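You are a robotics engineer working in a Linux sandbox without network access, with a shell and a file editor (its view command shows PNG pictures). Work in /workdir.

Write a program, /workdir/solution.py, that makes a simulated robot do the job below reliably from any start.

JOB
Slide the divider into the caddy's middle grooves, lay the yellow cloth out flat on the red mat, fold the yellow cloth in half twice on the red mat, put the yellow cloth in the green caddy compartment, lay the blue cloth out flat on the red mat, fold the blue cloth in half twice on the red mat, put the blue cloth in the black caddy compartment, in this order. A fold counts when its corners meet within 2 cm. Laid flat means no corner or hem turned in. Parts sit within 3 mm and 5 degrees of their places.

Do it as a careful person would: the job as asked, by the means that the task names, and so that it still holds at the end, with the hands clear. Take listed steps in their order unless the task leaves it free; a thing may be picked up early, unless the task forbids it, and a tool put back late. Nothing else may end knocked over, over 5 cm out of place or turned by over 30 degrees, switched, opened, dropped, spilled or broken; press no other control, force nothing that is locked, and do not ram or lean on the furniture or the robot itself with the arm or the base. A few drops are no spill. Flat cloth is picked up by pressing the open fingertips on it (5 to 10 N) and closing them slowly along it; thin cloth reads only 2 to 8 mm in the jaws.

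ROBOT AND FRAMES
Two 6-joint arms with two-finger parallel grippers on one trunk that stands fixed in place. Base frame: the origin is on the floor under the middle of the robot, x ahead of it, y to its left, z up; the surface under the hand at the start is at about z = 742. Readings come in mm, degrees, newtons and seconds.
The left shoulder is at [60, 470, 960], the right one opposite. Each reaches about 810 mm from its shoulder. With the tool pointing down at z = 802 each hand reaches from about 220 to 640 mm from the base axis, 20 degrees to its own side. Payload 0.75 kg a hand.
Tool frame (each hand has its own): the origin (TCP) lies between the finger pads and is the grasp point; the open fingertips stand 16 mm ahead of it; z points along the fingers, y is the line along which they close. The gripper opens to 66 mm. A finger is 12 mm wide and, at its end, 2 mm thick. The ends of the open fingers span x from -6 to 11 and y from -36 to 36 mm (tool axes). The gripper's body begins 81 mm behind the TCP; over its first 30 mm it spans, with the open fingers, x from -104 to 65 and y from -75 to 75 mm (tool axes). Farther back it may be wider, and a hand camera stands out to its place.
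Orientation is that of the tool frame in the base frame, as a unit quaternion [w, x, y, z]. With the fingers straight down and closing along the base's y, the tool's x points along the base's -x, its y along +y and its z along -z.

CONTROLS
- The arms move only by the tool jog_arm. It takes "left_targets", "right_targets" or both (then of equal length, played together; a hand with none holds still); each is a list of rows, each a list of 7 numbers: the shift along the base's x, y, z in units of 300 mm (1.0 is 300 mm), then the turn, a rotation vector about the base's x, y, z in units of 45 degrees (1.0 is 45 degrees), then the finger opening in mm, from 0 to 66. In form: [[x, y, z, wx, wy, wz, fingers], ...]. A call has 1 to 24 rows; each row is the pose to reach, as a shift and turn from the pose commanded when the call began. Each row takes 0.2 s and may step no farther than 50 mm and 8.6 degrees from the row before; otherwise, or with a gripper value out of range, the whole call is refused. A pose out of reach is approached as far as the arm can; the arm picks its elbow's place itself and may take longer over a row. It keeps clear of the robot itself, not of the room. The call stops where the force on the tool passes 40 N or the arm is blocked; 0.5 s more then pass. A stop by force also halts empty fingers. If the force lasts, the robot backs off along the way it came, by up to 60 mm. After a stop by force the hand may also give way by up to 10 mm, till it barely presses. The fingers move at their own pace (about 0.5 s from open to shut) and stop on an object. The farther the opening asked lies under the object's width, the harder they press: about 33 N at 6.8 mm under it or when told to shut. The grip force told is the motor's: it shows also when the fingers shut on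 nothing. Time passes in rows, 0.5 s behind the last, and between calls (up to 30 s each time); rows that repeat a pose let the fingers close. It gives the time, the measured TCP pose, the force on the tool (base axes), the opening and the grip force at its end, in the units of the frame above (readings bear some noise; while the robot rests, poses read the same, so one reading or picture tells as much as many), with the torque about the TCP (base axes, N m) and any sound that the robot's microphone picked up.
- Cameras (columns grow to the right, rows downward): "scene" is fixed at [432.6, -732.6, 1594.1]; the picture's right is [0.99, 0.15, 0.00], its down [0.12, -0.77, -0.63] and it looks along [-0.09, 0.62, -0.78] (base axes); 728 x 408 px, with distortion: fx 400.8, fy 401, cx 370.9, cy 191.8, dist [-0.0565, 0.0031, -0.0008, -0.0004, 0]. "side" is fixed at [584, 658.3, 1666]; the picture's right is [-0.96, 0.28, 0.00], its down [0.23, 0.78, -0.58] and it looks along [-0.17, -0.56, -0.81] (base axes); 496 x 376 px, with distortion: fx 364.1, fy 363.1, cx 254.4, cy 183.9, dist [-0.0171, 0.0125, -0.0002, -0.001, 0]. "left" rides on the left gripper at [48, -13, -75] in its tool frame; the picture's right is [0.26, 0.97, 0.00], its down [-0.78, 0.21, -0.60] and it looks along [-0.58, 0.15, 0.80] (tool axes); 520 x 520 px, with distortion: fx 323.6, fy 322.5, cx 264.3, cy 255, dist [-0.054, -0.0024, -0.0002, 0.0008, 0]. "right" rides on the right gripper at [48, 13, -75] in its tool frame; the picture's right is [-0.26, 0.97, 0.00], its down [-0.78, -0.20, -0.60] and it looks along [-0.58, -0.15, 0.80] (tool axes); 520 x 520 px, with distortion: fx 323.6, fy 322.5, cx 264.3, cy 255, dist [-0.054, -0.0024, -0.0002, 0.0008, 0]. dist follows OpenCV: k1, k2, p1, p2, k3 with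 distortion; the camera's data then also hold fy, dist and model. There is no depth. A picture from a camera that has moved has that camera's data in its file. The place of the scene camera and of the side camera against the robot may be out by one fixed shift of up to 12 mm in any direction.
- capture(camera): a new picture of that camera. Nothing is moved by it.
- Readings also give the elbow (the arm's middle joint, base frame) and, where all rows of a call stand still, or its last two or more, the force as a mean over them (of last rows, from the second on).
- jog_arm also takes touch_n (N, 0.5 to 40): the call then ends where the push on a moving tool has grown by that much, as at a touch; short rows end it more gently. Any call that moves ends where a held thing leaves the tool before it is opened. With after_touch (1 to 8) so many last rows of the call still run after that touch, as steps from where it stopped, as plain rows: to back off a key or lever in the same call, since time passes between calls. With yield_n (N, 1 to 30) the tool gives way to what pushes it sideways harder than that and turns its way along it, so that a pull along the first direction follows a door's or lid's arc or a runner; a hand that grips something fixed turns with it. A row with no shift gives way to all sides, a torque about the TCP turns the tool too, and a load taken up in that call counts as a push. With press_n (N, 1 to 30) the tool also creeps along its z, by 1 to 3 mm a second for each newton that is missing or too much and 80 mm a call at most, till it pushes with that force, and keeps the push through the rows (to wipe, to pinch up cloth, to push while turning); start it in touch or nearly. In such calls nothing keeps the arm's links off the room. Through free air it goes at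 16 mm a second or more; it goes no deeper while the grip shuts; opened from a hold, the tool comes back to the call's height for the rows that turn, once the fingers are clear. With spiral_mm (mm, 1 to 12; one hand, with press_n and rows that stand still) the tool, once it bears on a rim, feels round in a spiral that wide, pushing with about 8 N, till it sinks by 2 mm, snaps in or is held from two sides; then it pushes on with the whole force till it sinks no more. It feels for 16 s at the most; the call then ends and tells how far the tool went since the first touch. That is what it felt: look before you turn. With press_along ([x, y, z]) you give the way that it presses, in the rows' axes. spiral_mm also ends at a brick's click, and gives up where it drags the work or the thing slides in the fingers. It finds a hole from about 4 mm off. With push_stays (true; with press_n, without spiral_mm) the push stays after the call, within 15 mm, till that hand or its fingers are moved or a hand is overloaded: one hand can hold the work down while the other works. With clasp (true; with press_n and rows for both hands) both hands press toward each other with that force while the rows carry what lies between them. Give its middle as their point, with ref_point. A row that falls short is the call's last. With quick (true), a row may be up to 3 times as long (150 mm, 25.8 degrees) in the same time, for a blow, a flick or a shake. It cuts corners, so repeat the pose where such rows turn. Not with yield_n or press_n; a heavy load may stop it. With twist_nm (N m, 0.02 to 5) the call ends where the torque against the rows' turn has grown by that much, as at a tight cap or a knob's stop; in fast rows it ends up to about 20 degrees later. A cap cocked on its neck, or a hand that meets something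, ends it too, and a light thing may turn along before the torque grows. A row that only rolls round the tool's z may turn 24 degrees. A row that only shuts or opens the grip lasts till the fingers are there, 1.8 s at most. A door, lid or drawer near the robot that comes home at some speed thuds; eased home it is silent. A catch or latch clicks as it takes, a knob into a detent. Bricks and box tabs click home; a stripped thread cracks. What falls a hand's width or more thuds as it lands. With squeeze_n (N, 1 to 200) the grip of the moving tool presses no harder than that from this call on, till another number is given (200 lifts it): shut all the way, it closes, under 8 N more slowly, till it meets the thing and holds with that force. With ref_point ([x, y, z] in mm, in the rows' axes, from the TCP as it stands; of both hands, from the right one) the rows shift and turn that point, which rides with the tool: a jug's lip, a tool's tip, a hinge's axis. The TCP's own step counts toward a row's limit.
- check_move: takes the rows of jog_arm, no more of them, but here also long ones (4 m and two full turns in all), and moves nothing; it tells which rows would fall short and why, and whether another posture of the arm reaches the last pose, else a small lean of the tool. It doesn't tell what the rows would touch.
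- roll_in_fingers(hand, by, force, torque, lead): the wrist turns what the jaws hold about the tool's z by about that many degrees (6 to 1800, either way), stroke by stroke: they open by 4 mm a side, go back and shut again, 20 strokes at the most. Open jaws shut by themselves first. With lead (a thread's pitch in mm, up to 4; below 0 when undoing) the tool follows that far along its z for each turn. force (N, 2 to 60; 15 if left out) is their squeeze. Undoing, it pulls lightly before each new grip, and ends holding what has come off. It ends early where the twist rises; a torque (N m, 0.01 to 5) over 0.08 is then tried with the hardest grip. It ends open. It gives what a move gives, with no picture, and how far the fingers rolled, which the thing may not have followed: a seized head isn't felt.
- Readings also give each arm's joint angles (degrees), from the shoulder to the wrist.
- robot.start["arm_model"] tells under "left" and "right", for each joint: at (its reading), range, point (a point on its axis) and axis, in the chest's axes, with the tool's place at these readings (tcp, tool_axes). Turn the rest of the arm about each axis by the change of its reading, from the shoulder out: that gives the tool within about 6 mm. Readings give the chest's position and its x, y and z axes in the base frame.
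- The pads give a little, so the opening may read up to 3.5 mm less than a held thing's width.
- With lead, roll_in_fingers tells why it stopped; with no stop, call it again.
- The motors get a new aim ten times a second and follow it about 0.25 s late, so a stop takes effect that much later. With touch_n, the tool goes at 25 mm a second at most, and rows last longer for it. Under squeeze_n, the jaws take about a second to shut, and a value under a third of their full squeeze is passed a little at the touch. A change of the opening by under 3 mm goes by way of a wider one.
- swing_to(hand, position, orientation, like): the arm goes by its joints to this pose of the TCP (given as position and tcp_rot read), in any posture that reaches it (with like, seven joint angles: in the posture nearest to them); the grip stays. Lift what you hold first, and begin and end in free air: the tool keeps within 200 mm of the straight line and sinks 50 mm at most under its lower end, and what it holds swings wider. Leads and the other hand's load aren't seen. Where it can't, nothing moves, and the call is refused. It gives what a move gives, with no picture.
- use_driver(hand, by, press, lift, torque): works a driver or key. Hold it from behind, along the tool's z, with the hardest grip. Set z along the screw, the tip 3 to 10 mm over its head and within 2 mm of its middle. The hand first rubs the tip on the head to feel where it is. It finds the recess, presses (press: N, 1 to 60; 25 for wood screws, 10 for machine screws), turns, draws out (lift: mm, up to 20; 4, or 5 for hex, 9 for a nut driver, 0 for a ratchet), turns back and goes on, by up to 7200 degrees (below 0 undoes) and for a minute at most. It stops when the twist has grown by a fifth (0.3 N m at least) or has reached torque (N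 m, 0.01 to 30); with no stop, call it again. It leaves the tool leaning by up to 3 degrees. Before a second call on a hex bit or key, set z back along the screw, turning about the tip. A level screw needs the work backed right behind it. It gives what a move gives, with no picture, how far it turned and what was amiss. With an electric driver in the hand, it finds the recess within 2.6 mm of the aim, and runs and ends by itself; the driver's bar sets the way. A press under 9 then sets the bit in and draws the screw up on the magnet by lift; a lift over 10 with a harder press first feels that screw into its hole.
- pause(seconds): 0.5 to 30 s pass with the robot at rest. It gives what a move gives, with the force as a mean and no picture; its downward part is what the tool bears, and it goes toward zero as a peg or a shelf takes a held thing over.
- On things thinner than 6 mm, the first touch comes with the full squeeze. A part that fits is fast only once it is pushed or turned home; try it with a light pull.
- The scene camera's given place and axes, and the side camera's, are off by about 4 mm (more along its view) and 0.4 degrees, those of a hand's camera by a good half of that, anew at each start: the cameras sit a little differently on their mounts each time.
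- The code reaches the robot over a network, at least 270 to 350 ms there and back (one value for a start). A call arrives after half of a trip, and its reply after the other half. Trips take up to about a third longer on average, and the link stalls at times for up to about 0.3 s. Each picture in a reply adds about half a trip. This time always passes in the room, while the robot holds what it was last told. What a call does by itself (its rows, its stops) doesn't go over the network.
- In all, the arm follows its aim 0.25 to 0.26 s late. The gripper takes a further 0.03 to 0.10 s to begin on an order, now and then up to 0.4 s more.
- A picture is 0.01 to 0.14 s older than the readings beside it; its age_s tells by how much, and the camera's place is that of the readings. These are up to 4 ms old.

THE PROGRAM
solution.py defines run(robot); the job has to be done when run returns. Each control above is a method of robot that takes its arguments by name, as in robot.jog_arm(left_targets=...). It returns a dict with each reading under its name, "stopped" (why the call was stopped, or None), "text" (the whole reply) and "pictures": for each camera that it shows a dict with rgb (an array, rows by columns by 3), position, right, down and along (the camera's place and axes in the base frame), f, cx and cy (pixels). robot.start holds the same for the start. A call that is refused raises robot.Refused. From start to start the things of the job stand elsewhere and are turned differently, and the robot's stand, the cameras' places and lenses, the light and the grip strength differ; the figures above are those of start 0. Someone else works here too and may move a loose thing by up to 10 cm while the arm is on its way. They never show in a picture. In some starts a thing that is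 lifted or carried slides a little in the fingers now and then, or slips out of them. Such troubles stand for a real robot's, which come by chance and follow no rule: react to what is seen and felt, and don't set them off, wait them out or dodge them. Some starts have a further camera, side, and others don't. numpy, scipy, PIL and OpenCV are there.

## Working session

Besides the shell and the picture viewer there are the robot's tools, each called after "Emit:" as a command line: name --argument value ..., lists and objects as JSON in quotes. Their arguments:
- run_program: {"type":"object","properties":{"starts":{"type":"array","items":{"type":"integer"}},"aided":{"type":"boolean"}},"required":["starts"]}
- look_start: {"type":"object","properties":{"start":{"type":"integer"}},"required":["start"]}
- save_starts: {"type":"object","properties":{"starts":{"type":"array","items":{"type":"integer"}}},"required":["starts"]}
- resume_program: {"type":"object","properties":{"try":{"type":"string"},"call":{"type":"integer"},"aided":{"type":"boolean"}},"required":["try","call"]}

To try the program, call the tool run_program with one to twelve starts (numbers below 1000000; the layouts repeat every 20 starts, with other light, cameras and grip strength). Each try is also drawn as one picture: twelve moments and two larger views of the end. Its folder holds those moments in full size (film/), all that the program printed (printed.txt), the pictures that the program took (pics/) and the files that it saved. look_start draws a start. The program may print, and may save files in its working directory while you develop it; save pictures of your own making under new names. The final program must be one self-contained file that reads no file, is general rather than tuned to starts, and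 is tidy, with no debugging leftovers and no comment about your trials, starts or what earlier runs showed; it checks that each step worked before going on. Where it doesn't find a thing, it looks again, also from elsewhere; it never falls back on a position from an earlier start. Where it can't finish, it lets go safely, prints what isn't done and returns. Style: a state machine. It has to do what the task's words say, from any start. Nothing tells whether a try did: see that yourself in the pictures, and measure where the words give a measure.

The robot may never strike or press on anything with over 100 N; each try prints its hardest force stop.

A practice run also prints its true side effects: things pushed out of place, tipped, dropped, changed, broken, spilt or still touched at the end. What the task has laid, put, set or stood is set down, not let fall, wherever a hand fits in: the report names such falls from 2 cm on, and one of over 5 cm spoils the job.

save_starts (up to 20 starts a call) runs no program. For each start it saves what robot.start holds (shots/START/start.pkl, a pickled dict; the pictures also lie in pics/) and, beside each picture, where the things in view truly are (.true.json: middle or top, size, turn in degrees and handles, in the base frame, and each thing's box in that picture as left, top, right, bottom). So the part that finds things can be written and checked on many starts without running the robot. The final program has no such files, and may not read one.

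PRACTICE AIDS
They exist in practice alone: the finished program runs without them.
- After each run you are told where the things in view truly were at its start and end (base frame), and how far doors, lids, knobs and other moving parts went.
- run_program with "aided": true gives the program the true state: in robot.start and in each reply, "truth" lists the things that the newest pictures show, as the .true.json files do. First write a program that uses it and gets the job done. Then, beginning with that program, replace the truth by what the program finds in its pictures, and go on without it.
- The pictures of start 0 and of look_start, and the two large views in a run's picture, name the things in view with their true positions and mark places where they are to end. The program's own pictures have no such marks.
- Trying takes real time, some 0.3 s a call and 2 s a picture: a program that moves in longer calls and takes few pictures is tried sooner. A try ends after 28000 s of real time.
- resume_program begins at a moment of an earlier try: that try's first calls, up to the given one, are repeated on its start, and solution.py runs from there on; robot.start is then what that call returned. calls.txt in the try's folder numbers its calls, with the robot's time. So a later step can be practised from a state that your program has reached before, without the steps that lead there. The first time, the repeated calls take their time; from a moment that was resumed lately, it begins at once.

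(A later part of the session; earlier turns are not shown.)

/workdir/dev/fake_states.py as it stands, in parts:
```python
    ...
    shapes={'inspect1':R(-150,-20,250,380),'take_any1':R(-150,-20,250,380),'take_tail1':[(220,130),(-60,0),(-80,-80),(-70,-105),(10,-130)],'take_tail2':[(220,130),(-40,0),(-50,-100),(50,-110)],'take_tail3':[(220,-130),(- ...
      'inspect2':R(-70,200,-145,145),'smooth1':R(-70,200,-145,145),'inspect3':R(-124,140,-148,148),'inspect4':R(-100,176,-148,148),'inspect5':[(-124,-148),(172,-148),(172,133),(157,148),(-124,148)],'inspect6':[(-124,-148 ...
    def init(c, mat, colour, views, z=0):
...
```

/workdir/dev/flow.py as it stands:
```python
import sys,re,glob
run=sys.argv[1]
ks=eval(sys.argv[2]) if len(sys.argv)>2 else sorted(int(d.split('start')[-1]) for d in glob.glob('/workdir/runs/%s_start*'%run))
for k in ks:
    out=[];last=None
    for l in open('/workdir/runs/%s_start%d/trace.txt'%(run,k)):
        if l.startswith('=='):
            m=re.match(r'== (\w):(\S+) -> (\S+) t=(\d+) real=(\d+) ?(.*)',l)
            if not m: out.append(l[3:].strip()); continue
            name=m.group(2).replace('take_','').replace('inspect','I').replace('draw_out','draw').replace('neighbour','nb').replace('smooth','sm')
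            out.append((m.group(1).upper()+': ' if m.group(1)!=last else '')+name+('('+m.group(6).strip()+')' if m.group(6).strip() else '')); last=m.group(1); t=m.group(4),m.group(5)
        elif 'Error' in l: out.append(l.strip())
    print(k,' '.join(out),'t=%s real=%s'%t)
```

Emit:
run_program --starts '[222,223,224,225,226,227,228,229,230,231,232,233]' --aided true

```text
start 222: the program ran to its end; ended at 519 s after 256 calls; force stops 0; side effects: none; picture: runs/030_start222/film.png
truly, at the start (base frame, mm): divider middle [328.0, -244.0, 770.0], turned 5.0 degrees; yellow cloth middle [319.0, 320.0, 761.0]; red mat top [400.0, 0.0, 742.0], turned -90.0 degrees; green caddy compartment top [297.0, -405.0, 747.0], turned -90.0 degrees; blue cloth middle [538.0, 335.0, 757.0]; black caddy compartment top [513.0, -405.0, 747.0], turned -90.0 degrees; slotted rest middle [328.0, -244.0, 749.0], turned 5.0 degrees
truly, at the end (base frame, mm): divider middle [404.0, -411.0, 771.0], turned 90.0 degrees; yellow cloth middle [319.0, 319.0, 761.0]; red mat top [400.0, 0.0, 742.0], turned -90.0 degrees; green caddy compartment top [296.0, -411.0, 747.0], turned -90.0 degrees; blue cloth middle [519.0, -404.0, 756.0]; black caddy compartment top [512.0, -411.0, 747.0], turned -90.0 degrees; wooden caddy middle [404.0, -411.0, 761.0], turned -90.0 degrees; slotted rest middle [328.0, -243.0, 749.0], turned 5.0 degrees; battery tea light middle [270.0, -660.0, 758.0], turned -90.0 degrees; toadstool roof middle [440.0, -715.0, 768.0], turned -90.0 degrees
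The job is done.

start 223: the program ran to its end; ended at 711 s after 305 calls; force stops 0; side effects: none; picture: runs/030_start223/film.png
truly, at the start (base frame, mm): divider middle [308.0, -247.0, 770.0], turned -5.0 degrees; yellow cloth middle [319.0, 320.0, 761.0]; red mat top [400.0, 0.0, 742.0], turned -90.0 degrees; green caddy compartment top [297.0, -405.0, 747.0], turned -90.0 degrees; blue cloth middle [538.0, 335.0, 757.0]; black caddy compartment top [513.0, -405.0, 747.0], turned -90.0 degrees; slotted rest middle [308.0, -247.0, 749.0], turned -5.0 degrees; wooden caddy middle [405.0, -405.0, 761.0], turned -90.0 degrees
truly, at the end (base frame, mm): divider middle [406.0, -412.0, 771.0], turned 90.0 degrees; yellow cloth middle [319.0, 319.0, 761.0]; red mat top [400.0, 0.0, 742.0], turned -90.0 degrees; green caddy compartment top [297.0, -412.0, 747.0], turned -90.0 degrees; blue cloth middle [478.0, -16.0, 746.0]; black caddy compartment top [513.0, -412.0, 747.0], turned -90.0 degrees; wooden caddy middle [405.0, -412.0, 761.0], turned -90.0 degrees; slotted rest middle [307.0, -248.0, 749.0], turned -5.0 degrees; battery tea light middle [270.0, -660.0, 758.0], turned -90.0 degrees; toadstool roof middle [440.0, -715.0, 768.0], turned -90.0 degrees
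Not done: laying out, folding and stowing the blue cloth

start 224: the program ran to its end; ended at 714 s after 366 calls; force stops 0; side effects: none; picture: runs/030_start224/film.png
truly, at the start (base frame, mm): divider middle [459.0, -195.0, 770.0], turned 5.0 degrees; yellow cloth middle [369.0, 370.0, 761.0]; red mat top [450.0, 50.0, 742.0], turned -90.0 degrees; green caddy compartment top [347.0, -355.0, 747.0], turned -90.0 degrees; blue cloth middle [588.0, 385.0, 757.0]; black caddy compartment top [563.0, -355.0, 747.0], turned -90.0 degrees; slotted rest middle [459.0, -195.0, 749.0], turned 5.0 degrees
truly, at the end (base frame, mm): divider middle [457.0, -367.0, 771.0], turned 90.0 degrees; yellow cloth middle [369.0, 369.0, 761.0]; red mat top [450.0, 50.0, 742.0], turned -90.0 degrees; green caddy compartment top [348.0, -367.0, 747.0], turned -90.0 degrees; blue cloth middle [413.0, -27.0, 748.0]; black caddy compartment top [564.0, -368.0, 747.0], turned -90.0 degrees; wooden caddy middle [456.0, -367.0, 761.0], turned -90.0 degrees; slotted rest middle [460.0, -198.0, 749.0], turned 4.0 degrees; battery tea light middle [320.0, -610.0, 758.0], turned -90.0 degrees; toadstool roof middle [490.0, -665.0, 768.0], turned -90.0 degrees; house wall middle [320.0, -705.0, 771.0], turned -90.0 degrees
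Not done: laying out, folding and stowing the blue cloth

start 225: the program ran to its end; ended at 703 s after 333 calls; force stops 0; side effects: none; picture: runs/030_start225/film.png
truly, at the start (base frame, mm): divider middle [311.0, -255.0, 770.0], turned 1.0 degrees; yellow cloth middle [319.0, 320.0, 761.0]; red mat top [400.0, 0.0, 742.0], turned -90.0 degrees; green caddy compartment top [297.0, -405.0, 747.0], turned -90.0 degrees; blue cloth middle [538.0, 335.0, 757.0]; black caddy compartment top [513.0, -405.0, 747.0], turned -90.0 degrees; slotted rest middle [311.0, -255.0, 749.0], turned 1.0 degrees; wooden caddy middle [405.0, -405.0, 761.0], turned -90.0 degrees
truly, at the end (base frame, mm): divider middle [402.0, -411.0, 771.0], turned 90.0 degrees; yellow cloth middle [320.0, 319.0, 761.0]; red mat top [400.0, 0.0, 742.0], turned -90.0 degrees; green caddy compartment top [294.0, -412.0, 747.0], turned -90.0 degrees; blue cloth middle [394.0, -18.0, 746.0]; black caddy compartment top [510.0, -412.0, 747.0], turned -90.0 degrees; wooden caddy middle [402.0, -412.0, 761.0], turned -90.0 degrees; slotted rest middle [310.0, -257.0, 749.0], turned 2.0 degrees; battery tea light middle [270.0, -660.0, 758.0], turned -90.0 degrees; toadstool roof middle [440.0, -715.0, 768.0], turned -90.0 degrees
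Not done: laying out, folding and stowing the blue cloth

start 226: the program ran to its end; ended at 509 s after 256 calls; force stops 0; side effects: none; picture: runs/030_start226/film.png
truly, at the start (base frame, mm): divider middle [385.0, -253.0, 770.0], turned 9.0 degrees; yellow cloth middle [319.0, 320.0, 761.0]; red mat top [400.0, 0.0, 742.0], turned -90.0 degrees; green caddy compartment top [297.0, -405.0, 747.0], turned -90.0 degrees; blue cloth middle [538.0, 335.0, 757.0]; black caddy compartment top [513.0, -405.0, 747.0], turned -90.0 degrees; slotted rest middle [385.0, -253.0, 749.0], turned 9.0 degrees; wooden caddy middle [405.0, -405.0, 761.0], turned -90.0 degrees
truly, at the end (base frame, mm): divider middle [403.0, -408.0, 771.0], turned 90.0 degrees; yellow cloth middle [319.0, 319.0, 761.0]; red mat top [400.0, 0.0, 742.0], turned -90.0 degrees; green caddy compartment top [295.0, -408.0, 747.0], turned -90.0 degrees; blue cloth middle [520.0, -406.0, 752.0]; black caddy compartment top [511.0, -408.0, 747.0], turned -90.0 degrees; wooden caddy middle [403.0, -408.0, 761.0], turned -90.0 degrees; slotted rest middle [385.0, -252.0, 749.0], turned 8.0 degrees; battery tea light middle [270.0, -660.0, 758.0], turned -90.0 degrees; toadstool roof middle [440.0, -715.0, 768.0], turned -90.0 degrees
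The job is done.

start 227: the program ran to its end; ended at 703 s after 334 calls; force stops 0; side effects: none; picture: runs/030_start227/film.png
truly, at the start (base frame, mm): divider middle [372.0, -253.0, 770.0], turned -2.0 degrees; yellow cloth middle [319.0, 320.0, 761.0]; red mat top [400.0, 0.0, 742.0], turned -90.0 degrees; green caddy compartment top [297.0, -405.0, 747.0], turned -90.0 degrees; blue cloth middle [538.0, 335.0, 757.0]; black caddy compartment top [513.0, -405.0, 747.0], turned -90.0 degrees; slotted rest middle [372.0, -253.0, 749.0], turned -2.0 degrees; wooden caddy middle [405.0, -405.0, 761.0], turned -90.0 degrees
truly, at the end (base frame, mm): divider middle [405.0, -410.0, 771.0], turned 90.0 degrees; yellow cloth middle [319.0, 318.0, 761.0]; red mat top [400.0, 0.0, 742.0], turned -90.0 degrees; green caddy compartment top [296.0, -410.0, 747.0], turned -90.0 degrees; blue cloth middle [509.0, -56.0, 748.0]; black caddy compartment top [512.0, -411.0, 747.0], turned -90.0 degrees; wooden caddy middle [404.0, -410.0, 761.0], turned -90.0 degrees; slotted rest middle [371.0, -254.0, 749.0], turned -2.0 degrees; battery tea light middle [270.0, -660.0, 758.0], turned -90.0 degrees; toadstool roof middle [440.0, -715.0, 768.0], turned -90.0 degrees
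Not done: laying out, folding and stowing the blue cloth

start 228: the program ran to its end; ended at 706 s after 366 calls; force stops 0; side effects: none; picture: runs/030_start228/film.png
truly, at the start (base frame, mm): divider middle [326.0, -246.0, 770.0], turned -8.0 degrees; yellow cloth middle [319.0, 320.0, 761.0]; red mat top [400.0, 0.0, 742.0], turned -90.0 degrees; green caddy compartment top [297.0, -405.0, 747.0], turned -90.0 degrees; blue cloth middle [538.0, 335.0, 757.0]; black caddy compartment top [513.0, -405.0, 747.0], turned -90.0 degrees; slotted rest middle [326.0, -246.0, 749.0], turned -8.0 degrees; wooden caddy middle [405.0, -405.0, 761.0], turned -90.0 degrees
truly, at the end (base frame, mm): divider middle [404.0, -408.0, 771.0], turned 90.0 degrees; yellow cloth middle [369.0, -34.0, 761.0]; red mat top [400.0, 0.0, 742.0], turned -90.0 degrees; green caddy compartment top [296.0, -407.0, 747.0], turned -90.0 degrees; blue cloth middle [538.0, 335.0, 757.0]; black caddy compartment top [512.0, -407.0, 747.0], turned -90.0 degrees; wooden caddy middle [404.0, -407.0, 761.0], turned -90.0 degrees; slotted rest middle [325.0, -247.0, 749.0], turned -8.0 degrees; battery tea light middle [270.0, -660.0, 758.0], turned -90.0 degrees; toadstool roof middle [440.0, -715.0, 768.0], turned -90.0 degrees
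Not done: laying out, folding and stowing the yellow cloth

start 229: the program ran to its end; ended at 729 s after 332 calls; force stops 0; side effects: none; picture: runs/030_start229/film.png
truly, at the start (base frame, mm): divider middle [356.0, -261.0, 770.0], turned 1.0 degrees; yellow cloth middle [319.0, 320.0, 761.0]; red mat top [400.0, 0.0, 742.0], turned -90.0 degrees; green caddy compartment top [297.0, -405.0, 747.0], turned -90.0 degrees; blue cloth middle [538.0, 335.0, 757.0]; black caddy compartment top [513.0, -405.0, 747.0], turned -90.0 degrees; slotted rest middle [356.0, -261.0, 749.0], turned 1.0 degrees; wooden caddy middle [405.0, -405.0, 761.0], turned -90.0 degrees
truly, at the end (base frame, mm): divider middle [405.0, -413.0, 771.0], turned 90.0 degrees; yellow cloth middle [575.0, -68.0, 760.0]; red mat top [400.0, 0.0, 742.0], turned -90.0 degrees; green caddy compartment top [296.0, -412.0, 747.0], turned -90.0 degrees; blue cloth middle [538.0, 335.0, 757.0]; black caddy compartment top [512.0, -413.0, 747.0], turned -90.0 degrees; wooden caddy middle [404.0, -413.0, 761.0], turned -90.0 degrees; slotted rest middle [356.0, -263.0, 749.0], turned 1.0 degrees; battery tea light middle [270.0, -660.0, 758.0], turned -90.0 degrees; toadstool roof middle [440.0, -715.0, 768.0], turned -90.0 degrees
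Not done: laying out, folding and stowing the yellow cloth

start 230: the program ran to its end; ended at 684 s after 341 calls; force stops 0; side effects: none; picture: runs/030_start230/film.png
truly, at the start (base frame, mm): divider middle [356.0, -254.0, 770.0], turned -8.0 degrees; yellow cloth middle [319.0, 320.0, 761.0]; red mat top [400.0, 0.0, 742.0], turned -90.0 degrees; green caddy compartment top [297.0, -405.0, 747.0], turned -90.0 degrees; blue cloth middle [538.0, 335.0, 757.0]; black caddy compartment top [513.0, -405.0, 747.0], turned -90.0 degrees; slotted rest middle [356.0, -254.0, 749.0], turned -8.0 degrees
truly, at the end (base frame, mm): divider middle [402.0, -410.0, 771.0], turned 90.0 degrees; yellow cloth middle [313.0, -348.0, 769.0]; red mat top [400.0, 0.0, 742.0], turned -90.0 degrees; green caddy compartment top [294.0, -409.0, 747.0], turned -90.0 degrees; blue cloth middle [538.0, 335.0, 757.0]; black caddy compartment top [510.0, -410.0, 747.0], turned -90.0 degrees; wooden caddy middle [402.0, -410.0, 761.0], turned -90.0 degrees; slotted rest middle [356.0, -255.0, 749.0], turned -8.0 degrees; battery tea light middle [270.0, -660.0, 758.0], turned -90.0 degrees; toadstool roof middle [440.0, -715.0, 768.0], turned -90.0 degrees
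The job is done.

start 231: the program ran to its end; ended at 725 s after 316 calls; force stops 0; side effects: none; picture: runs/030_start231/film.png
truly, at the start (base frame, mm): divider middle [333.0, -190.0, 770.0], turned 1.0 degrees; yellow cloth middle [369.0, 370.0, 761.0]; red mat top [450.0, 50.0, 742.0], turned -90.0 degrees; green caddy compartment top [347.0, -355.0, 747.0], turned -90.0 degrees; blue cloth middle [588.0, 385.0, 757.0]; black caddy compartment top [563.0, -355.0, 747.0], turned -90.0 degrees; slotted rest middle [333.0, -190.0, 749.0], turned 1.0 degrees; wooden caddy middle [455.0, -355.0, 761.0], turned -90.0 degrees
truly, at the end (base frame, mm): divider middle [458.0, -364.0, 771.0], turned 90.0 degrees; yellow cloth middle [332.0, 65.0, 747.0]; red mat top [450.0, 50.0, 742.0], turned -90.0 degrees; green caddy compartment top [350.0, -364.0, 747.0], turned -90.0 degrees; blue cloth middle [588.0, 385.0, 757.0]; black caddy compartment top [566.0, -365.0, 747.0], turned -90.0 degrees; wooden caddy middle [458.0, -364.0, 761.0], turned -90.0 degrees; slotted rest middle [333.0, -190.0, 749.0], turned 1.0 degrees; battery tea light middle [320.0, -610.0, 758.0], turned -90.0 degrees; house wall middle [320.0, -705.0, 771.0], turned -90.0 degrees; toadstool roof middle [490.0, -665.0, 768.0], turned -90.0 degrees
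Not done: laying out, folding and stowing the yellow cloth

start 232: the program ran to its end; ended at 509 s after 251 calls; force stops 0; side effects: none; picture: runs/030_start232/film.png
truly, at the start (base frame, mm): divider middle [296.0, -251.0, 770.0], turned 8.0 degrees; yellow cloth middle [319.0, 320.0, 761.0]; red mat top [400.0, 0.0, 742.0], turned -90.0 degrees; green caddy compartment top [297.0, -405.0, 747.0], turned -90.0 degrees; blue cloth middle [538.0, 335.0, 757.0]; black caddy compartment top [513.0, -405.0, 747.0], turned -90.0 degrees; slotted rest middle [296.0, -251.0, 749.0], turned 8.0 degrees; wooden caddy middle [405.0, -405.0, 761.0], turned -90.0 degrees
truly, at the end (base frame, mm): divider middle [403.0, -413.0, 771.0], turned 89.0 degrees; yellow cloth middle [287.0, -418.0, 751.0]; red mat top [400.0, 0.0, 742.0], turned -90.0 degrees; green caddy compartment top [295.0, -412.0, 747.0], turned -91.0 degrees; blue cloth middle [538.0, 335.0, 757.0]; black caddy compartment top [511.0, -414.0, 747.0], turned -91.0 degrees; wooden caddy middle [403.0, -413.0, 761.0], turned -91.0 degrees; slotted rest middle [296.0, -252.0, 749.0], turned 8.0 degrees; battery tea light middle [270.0, -660.0, 758.0], turned -90.0 degrees; toadstool roof middle [440.0, -715.0, 768.0], turned -90.0 degrees
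The job is done.

start 233: the program ran to its end; ended at 721 s after 340 calls; force stops 0; side effects: none; picture: runs/030_start233/film.png
truly, at the start (base frame, mm): divider middle [336.0, -243.0, 770.0], turned 5.0 degrees; yellow cloth middle [369.0, 320.0, 761.0]; red mat top [450.0, 0.0, 742.0], turned -90.0 degrees; green caddy compartment top [347.0, -405.0, 747.0], turned -90.0 degrees; blue cloth middle [588.0, 335.0, 757.0]; black caddy compartment top [563.0, -405.0, 747.0], turned -90.0 degrees; slotted rest middle [336.0, -243.0, 749.0], turned 5.0 degrees; wooden caddy middle [455.0, -405.0, 761.0], turned -90.0 degrees
truly, at the end (base frame, mm): divider middle [455.0, -412.0, 771.0], turned 90.0 degrees; yellow cloth middle [568.0, -108.0, 758.0]; red mat top [450.0, 0.0, 742.0], turned -90.0 degrees; green caddy compartment top [347.0, -412.0, 747.0], turned -90.0 degrees; blue cloth middle [588.0, 335.0, 757.0]; black caddy compartment top [563.0, -412.0, 747.0], turned -90.0 degrees; wooden caddy middle [455.0, -412.0, 761.0], turned -90.0 degrees; slotted rest middle [336.0, -244.0, 749.0], turned 5.0 degrees; battery tea light middle [320.0, -660.0, 758.0], turned -90.0 degrees
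Not done: laying out, folding and stowing the yellow cloth
```

```bash
cd /workdir/dev; python3 flow.py 030 | sed 's/np.float64//g; s/np.int64//g; s/find_mat1 find1 grasp1 carry1 insert1//; s/ \[\[[0-9., ]*\], \[[0-9., ]*\]\]//; s/check_twice/CT/g; s/packet/P/g'
```

```text
222 D:  check1 check1 B: I1(27k [168 151 122 195] m21 r29) any1(([74.0, 251.0], 0.6)) draw1 tail1((2.0, -0.4, 333)) nb1 I2(75k [295 253 282 268] m6 r6) sm1 I3(78k [292 272 296 263] m10 r7) unroll1 I4(88k [298 298 296 295] m8 r6@2) comb1((2, [5.0, 4.0, 8.0, 2.0])) I5(88k [299 298 296 295] m5 r5@0) pull1 I6(88k [299 299 296 298] m4 r3@2) fold_once1 check_once1(44.0k [136 297 143 301] b[2 7 3 3]) bare_hem1 hem1([(2.0), (0.0), (480), 1.5]) fold_twice1 CT1(21.4k [152 143 130 140] b[ 9  4 12  8]) P1((36, 5, 7, 1, 2.7, 1.5)) CT2(20.5k [139 144 129 122] b[ 7  5 14  5]) P2((36, 2.5, 5, 1, 2.5, 1.5)) CT3(17.7k [121 149  97 132] b[ 8  6 12  7]) P3((27, 4, 3, 1, 2.8, 1.5)) stow3 check_stowed1(21.1k [136 129 122 155] b[ 3 15  4 12]) check_stowed1 t=514 real=1382
223 D:  check1 check1 B: I1(28k [172 139 147 208] m27 r27) any1(([73.0, 249.0], 0.7)) draw1 tail1((2.1, -0.4, 337)) nb1 I2(75k [298 268 284 256] m6 r4) sm1 I3(78k [297 264 296 265] m9 r6) unroll1 I4(88k [298 299 297 298] m8 r5@2) pull1 I5(88k [298 298 297 297] m9 r6@2) comb1((2, [2.0, 2.0, 9.0, 4.0])) I6(88k [299 298 297 297] m4 r3@3) fold_once1 check_once1(43.5k [135 295 146 300] b[4 7 3 3]) bare_hem1 hem1([(2.9), (0.0), (480), 1.6]) fold_twice1 check_once2(33.4k [146 235 147 218] b[ 8  8  9 23] [[144.0, 147.0], [149.0, 98.0]]) I7(33k [146 251 137 224] m9 r14) any2(([-88.0, 105.0], 1.0)) draw2 tail2((2.1, 4.3, 223)) draw3 tail3((0.5, -0.1, 240)) draw4 tail4((2.8, -0.1, 313)) draw5 tail5((2.9, -0.1, 318)) draw6 tail6((1.8, 0.1, 287)) nb2 CLOCK I8 t=701 real=2020
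224 D:  reseat1 carry2 insert2 reseat2 carry3 insert3 reseat3 carry4 insert4 reseat4 carry5 insert5 reseat5 carry6 insert6 check1 check1 B: I1(28k [179 143 128 190] m22 r29) any1(([74.0, 249.0], 0.7)) draw1 tail1((2.4, -0.4, 337)) nb1 I2(76k [294 266 289 261] m4 r12) sm1 I3(80k [301 276 291 265] m9 r12) unroll1 I4(87k [298 299 295 294] m13 r9@0) comb1((0, [13.0, 3.0, 8.0, 1.0])) I5(87k [298 300 295 294] m14 r10@0) comb2((0, [14.0, 3.0, 8.0, 1.0])) I6(87k [298 300 295 294] m14 r10@0) turn_out1((0, [14.0, 3.0, 8.0, 1.0])) I7(88k [298 299 295 295] m8 r5@2) comb3((2, [3.0, 3.0, 8.0, 1.0])) I8(88k [300 298 296 294] m3 r3@0) fold_once1 check_once1(43.6k [136 293 144 300] b[5 7 3 4]) bare_hem1 hem1([(5.0), (0.0), (480), 1.5]) fold_twice1 CT1(24.8k [145 165 132 151] b[ 5 13 11  7]) peel1 CLOCK draw2 t=705 real=1524
225 D:  check1 check1 B: I1(28k [171 154 119 196] m22 r29) any1(([73.0, 250.0], 0.6)) draw1 tail1((2.2, -0.4, 334)) nb1 I2(76k [294 260 288 268] m6 r12) sm1 I3(78k [296 276 296 259] m12 r8) unroll1 I4(87k [297 295 298 295] m9 r6@2) pull1 I5(88k [297 298 296 297] m11 r7@2) comb1((2, [2.0, 2.0, 11.0, 0.0])) I6(88k [298 297 297 297] m5 r4@2) fold_once1 check_once1(44.2k [135 296 147 300] b[3 6 4 4]) bare_hem1 hem1([(1.0), (0.0), (480), 1.8]) fold_twice1 CT1(22.2k [143 144 133 146] b[7 4 7 6]) P1((36, 2.5, 5, 0, 3.0, 1.8)) CT2(22.2k [137 161 112 143] b[ 6 14  3 12]) P2((27, 4, 3, 0, 2.3, 1.8)) CT3(21.3k [143 143 132 140] b[3 8 6 6]) P3((27, 4, 3, 0, 2.5, 1.8)) CT4(20.4k [142 130 117 133] b[26  9  8  6]) P4((36, 5, 7, 0, 2.4, 1.8)) CT5(20.9k [139 145 123 140] b[ 8 11  8  8]) peel1 draw2 tail2((1.9, -0.3, 346)) nb2 I7(69k [261 242 282 264] m22 r15) sm2 CLOCK I8 t=696 real=1845
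226 D:  check1 check1 B: I1(27k [176 137 132 204] m26 r26) any1(([73.0, 250.0], 0.5)) draw1 tail1((2.2, 0.0, 336)) nb1 I2(75k [293 257 284 267] m5 r17) sm1 I3(76k [298 264 294 257] m11 r9) unroll1 I4(87k [294 295 299 294] m9 r6@2) pull1 I5(87k [296 296 296 297] m10 r7@2) comb1((2, [1.0, 0.0, 10.0, 0.0])) I6(87k [296 296 296 297] m4 r3@2) fold_once1 check_once1(43.6k [134 296 147 300] b[2 7 4 2]) bare_hem1 hem1([(3.2), (0.0), (480), 1.5]) fold_twice1 CT1(20.8k [140 145 134 142] b[9 5 8 8]) P1((27, 4, 3, 1, 2.8, 1.5)) CT2(22.1k [145 146 140 150] b[3 4 3 2]) P2((36, 5, 7, 1, 2.5, 1.5)) CT3(20.3k [139 148 113 134] b[10  5  7  7]) P3((36, 2.5, 5, 1, 2.4, 1.5)) stow3 check_stowed1(22.1k [140 142 141 142] b[4 8 7 5]) check_stowed1 t=504 real=1304
227 D:  check1 check1 B: I1(28k [179 142 127 193] m25 r29) any1(([73.0, 250.0], 0.7)) draw1 tail1((1.8, -0.3, 341)) nb1 I2(72k [298 253 280 249] m7 r15) sm1 I3(77k [295 268 294 263] m13 r9) unroll1 I4(86k [292 298 299 291] m11 r8@2) comb1((2, [4.0, 4.0, 11.0, 0.0])) I5(87k [296 297 298 290] m5 r3@2) fold_once1 check_once1(43.4k [135 293 145 302] b[2 7 5 4]) bare_hem1 hem1([(2.2), (0.0), (480), 1.7]) fold_twice1 CT1(21.6k [143 143 130 142] b[ 7  6 10  5]) P1((27, 4, 3, 1, 3.0, 1.8)) CT2(22.1k [139 145 137 150] b[5 6 4 6]) P2((36, 5, 7, 1, 3.2, 1.8)) CT3(22.5k [143 148 140 147] b[3 6 4 8]) P3((36, 2.5, 5, 1, 2.3, 1.8)) CT4(20.0k [153 135 126 141] b[ 7 11  4  7]) P4((36, 2.5, 5, 1, 2.2, 1.8)) CT5(17.8k [154 122 119 129] b[10 11  7 11]) P5((36, 2.5, 5, 1, 2.7, 1.8)) CT6(22.7k [125 143 139 145] b[ 7 10 14 14]) peel1 draw2 tail2((1.8, -0.1, 339)) nb2 I6(41k [189 107 207 388] m20 r30) CLOCK any2 t=693 real=2017
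228 D:  check1 check1 Y: I1(25k [163 180 170 148] m53 r25) any1(([-97.0, 219.0], 0.5)) draw1 tail1((1.7, -0.0, 265)) draw2 tail2((0.8, -0.1, 335)) nb1 I2(76k [295 258 294 265] m6 r4) sm1 I3(79k [299 270 294 268] m6 r4) unroll1 I4(88k [297 298 298 297] m5 r3@0) fold_once1 check_once1(44.3k [141 294 142 301] b[3 7 3 2]) bare_hem1 hem1([(1.9), (0.0), (480), 1.3]) fold_twice1 CT1(21.9k [154 143 137 128] b[ 7  7 13  8]) P1((36, 5, 7, 0, 1.9, 1.3)) CT2(18.2k [157 123 109 128] b[ 6 11 10  4]) P2((36, 5, 7, 0, 1.6, 1.3)) CT3(17.0k [160 110 105 121] b[ 7  9 12  8]) P3((36, 5, 7, 0, 1.7, 1.3)) CT4(15.2k [160 112  75 128] b[ 8 10  5 13]) P4((36, 5, 7, 0, 2.0, 1.3)) CT5(13.7k [160  90  91 117] b[ 8  7  8 13]) P5((36, 5, 7, 0, 7.8, 1.3)) CT6(18.7k [137 153  80 174] b[17 24 22 13]) P6((36, 2.5, 5, 0, 2.1, 1.3)) CT7(18.1k [149 140  95 166] b[16 22 20 21]) P7((36, 2.5, 5, 0, 1.6, 1.3)) CT8(17.9k [152 138  97 171] b[20 22 16 21]) P8((36, 2.5, 5, 0, 1.5, 1.3)) CT9(15.7k [150 122 100 152] b[21 24 17 22]) P9((36, 2.5, 5, 0, 1.8, 1.3)) CT10(12.5k [150  53 146 145] b[24  3 11 19]) P10((36, 2.5, 5, 0, 2.4, 1.3)) CT11(17.3k [160 184  38 178] b[ 8 14  2 42]) CLOCK peel1 t=700 real=1844
229 D:  check1 check1 Y: I1(24k [158 174 169 143] m49 r25) any1(([-98.0, 218.0], 1.5)) draw1 tail1((2.3, -0.0, 226)) draw2 tail2((0.6, -0.1, 312)) nb1 draw3 tail3((1.3, -0.2, 306)) nb2 I2(58k [256 267 266 160] m14 r33) sm1 I3(78k [284 270 302 267] m14 r15) unroll1 I4(87k [294 297 299 293] m10 r8@0) pull1 I5(87k [295 296 297 297] m8 r7@0) comb1((0, [8.0, 1.0, 3.0, 3.0])) I6(87k [295 295 297 297] m6 r5@0) fold_once1 check_once1(44.6k [136 296 145 297] b[3 8 4 5]) bare_hem1 hem1([(1.9), (0.0), (480), 1.4]) fold_twice1 CT1(22.4k [141 150 128 152] b[6 6 5 9]) P1((36, 5, 7, 0, 4.8, 1.4)) CT2(22.3k [151 142 139 152] b[ 7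  5  5 12]) P2((36, 2.5, 5, 0, 9.0, 1.4)) CT3(17.9k [130 170  92 134] b[13 32 10 19]) P3((27, 4, 3, 0, 2.2, 1.4)) CT4(17.6k [129 181  85 139] b[ 7 23 10 21]) peel1 draw4 tail4((2.5, -0.1, 192)) draw5 tail5((2.4, 0.7, 185)) draw6 CLOCK tail6 t=716 real=2052
230 D:  check1 check1 Y: I1(24k [210 162 107 148] m20 r25) any1(([-98.0, 217.0], 0.8)) draw1 tail1((1.1, -0.2, 290)) nb1 I2(69k [263 246 245 297] m10 r9) sm1 I3(69k [269 257 301 230] m16 r15) unroll1 I4(85k [291 291 297 292] m7 r5@1) pull1 I5(87k [295 297 294 297] m7 r5@2) comb1((2, [2.0, 3.0, 7.0, 3.0])) I6(87k [294 297 296 297] m4 r3@3) fold_once1 check_once1(45.1k [142 297 142 301] b[2 7 3 4]) bare_hem1 hem1([(1.1), (0.0), (480), 1.6]) fold_twice1 CT1(23.3k [145 159 132 136] b[ 6 14  7  5]) P1((36, 2.5, 5, 1, 2.8, 1.6)) CT2(20.8k [145 151 112 149] b[ 6 18  7 21]) P2 CT3(18.2k [131 134  92 136] b[14 13  4 11]) P3((27, 4, 3, 1, 1.9, 1.6)) CT4(15.2k [133 116  83 120] b[16 11  6  9]) P4((27, 4, 3, 1, 2.1, 1.6)) CT5(11.9k [127 104  73  93] b[19 10  3  9]) P5((27, 4, 3, 1, 2.3, 1.6)) CT6(15.5k [130 159  64 146] b[12 26 14 19]) P6((36, 5, 7, 1, 2.1, 1.6)) CT7(14.5k [124 148  75 120] b[ 7 22 13 16]) P7((36, 5, 7, 1, 2.5, 1.6)) stow3 check_stowed1(29.9k [304  50 268  60] b[82  5 23  4]) check_stowed1 t=678 real=1778
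231 D:  check1 check1 Y: I1(24k [166 181 167 144] m52 r24) any1(([-98.0, 220.0], 1.1)) draw1 tail1((1.5, -0.2, 312)) nb1 I2(73k [301 261 264 260] m10 r11) sm1 I3(80k [296 264 293 279] m7 r17) unroll1 I4(88k [297 297 296 298] m5 r4@0) fold_once1 check_once1(44.8k [139 296 145 302] b[3 6 3 4]) bare_hem1 hem1([(2.0), (0.0), (480), 1.6]) fold_twice1 CT1(24.4k [147 145 133 149] b[ 6  6  7 26]) peel1 draw2 tail2((2.0, 0.1, 216)) draw3 tail3((1.1, -0.2, 222)) draw4 tail4((3.2, 2.2, 196)) draw5 tail5((2.2, 0.3, 223)) draw6 tail6((2.9, 0.9, 199)) draw7 tail7((1.5, -0.1, 228)) draw8 tail8((1.7, -0.2, 304)) draw9 tail9((3.0, -0.4, 298)) draw10 tail10((1.5, -0.3, 299)) CLOCK nb2 t=717 real=2101
232 D:  check1 check1 Y: I1(25k [163 180 171 146] m53 r25) any1(([-98.0, 219.0], 0.8)) draw1 tail1((1.7, -0.1, 307)) draw2 tail2((0.8, -0.1, 335)) nb1 I2(75k [294 254 292 260] m5 r4) sm1 I3(79k [294 272 298 263] m6 r4) unroll1 I4(88k [298 298 295 298] m4 r3@0) fold_once1 check_once1(44.3k [142 294 142 301] b[3 6 3 3]) bare_hem1 hem1([(0.9), (0.0), (480), 1.8]) fold_twice1 CT1(22.6k [154 140 126 138] b[11  6  9  7]) P1((27, 4, 3, 0, 3.4, 1.8)) CT2(23.2k [158 140 134 143] b[9 6 6 7]) P2((36, 5, 7, 0, 3.4, 1.8)) CT3(22.7k [149 146 135 144] b[7 7 4 4]) P3((36, 2.5, 5, 0, 2.6, 1.8)) stow3 check_stowed1(21.8k [143 130 145 149] b[10  3  3  7]) check_stowed1 t=504 real=1401
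233 D:  check1 check1 Y: I1(25k [158 175 169 143] m48 r24) any1(([-98.0, 217.0], 1.1)) draw1 tail1((0.9, -0.1, 297)) nb1 I2(76k [297 261 290 263] m7 r8) sm1 I3(81k [302 304 299 226] m26 r32) unroll1 I4(87k [296 294 297 293] m4 r4@1) fold_once1 check_once1(44.2k [142 295 142 302] b[3 5 3 4]) bare_hem1 hem1([(2.0), (0.0), (480), 1.4]) fold_twice1 CT1(23.9k [141 147 141 149] b[ 2  6  7 27]) P1 CT2(23.9k [142 146 139 148] b[ 3  6 10 30]) P2((27, 4, 3, 0, 1.8, 1.0)) CT3(22.3k [143 124 140 143] b[ 4  5 13 30]) P3((27, 4, 3, 0, 1.8, 1.0)) CT4(20.1k [150 122 121 132] b[ 6  7 12 29]) P4((27, 4, 3, 0, 1.6, 1.0)) CT5(17.2k [148 103 108 115] b[ 6 10  9 33]) P5((27, 4, 3, 0, 1.5, 1.0)) CT6(13.4k [146  93 117  79] b[10 10 28 27]) P6((27, 4, 3, 0, 1.6, 1.0)) CT7(11.5k [175  93 127  33] b[23 22 23  3]) peel1 draw2 tail2(None) draw3 tail3(None) draw4 tail4(None) draw5 tail5(None) I5(16k [103 200 129 101] m31 r24) any2(([134.0, -20.0], 0.9)) CLOCK draw6 t=711 real=2003
```

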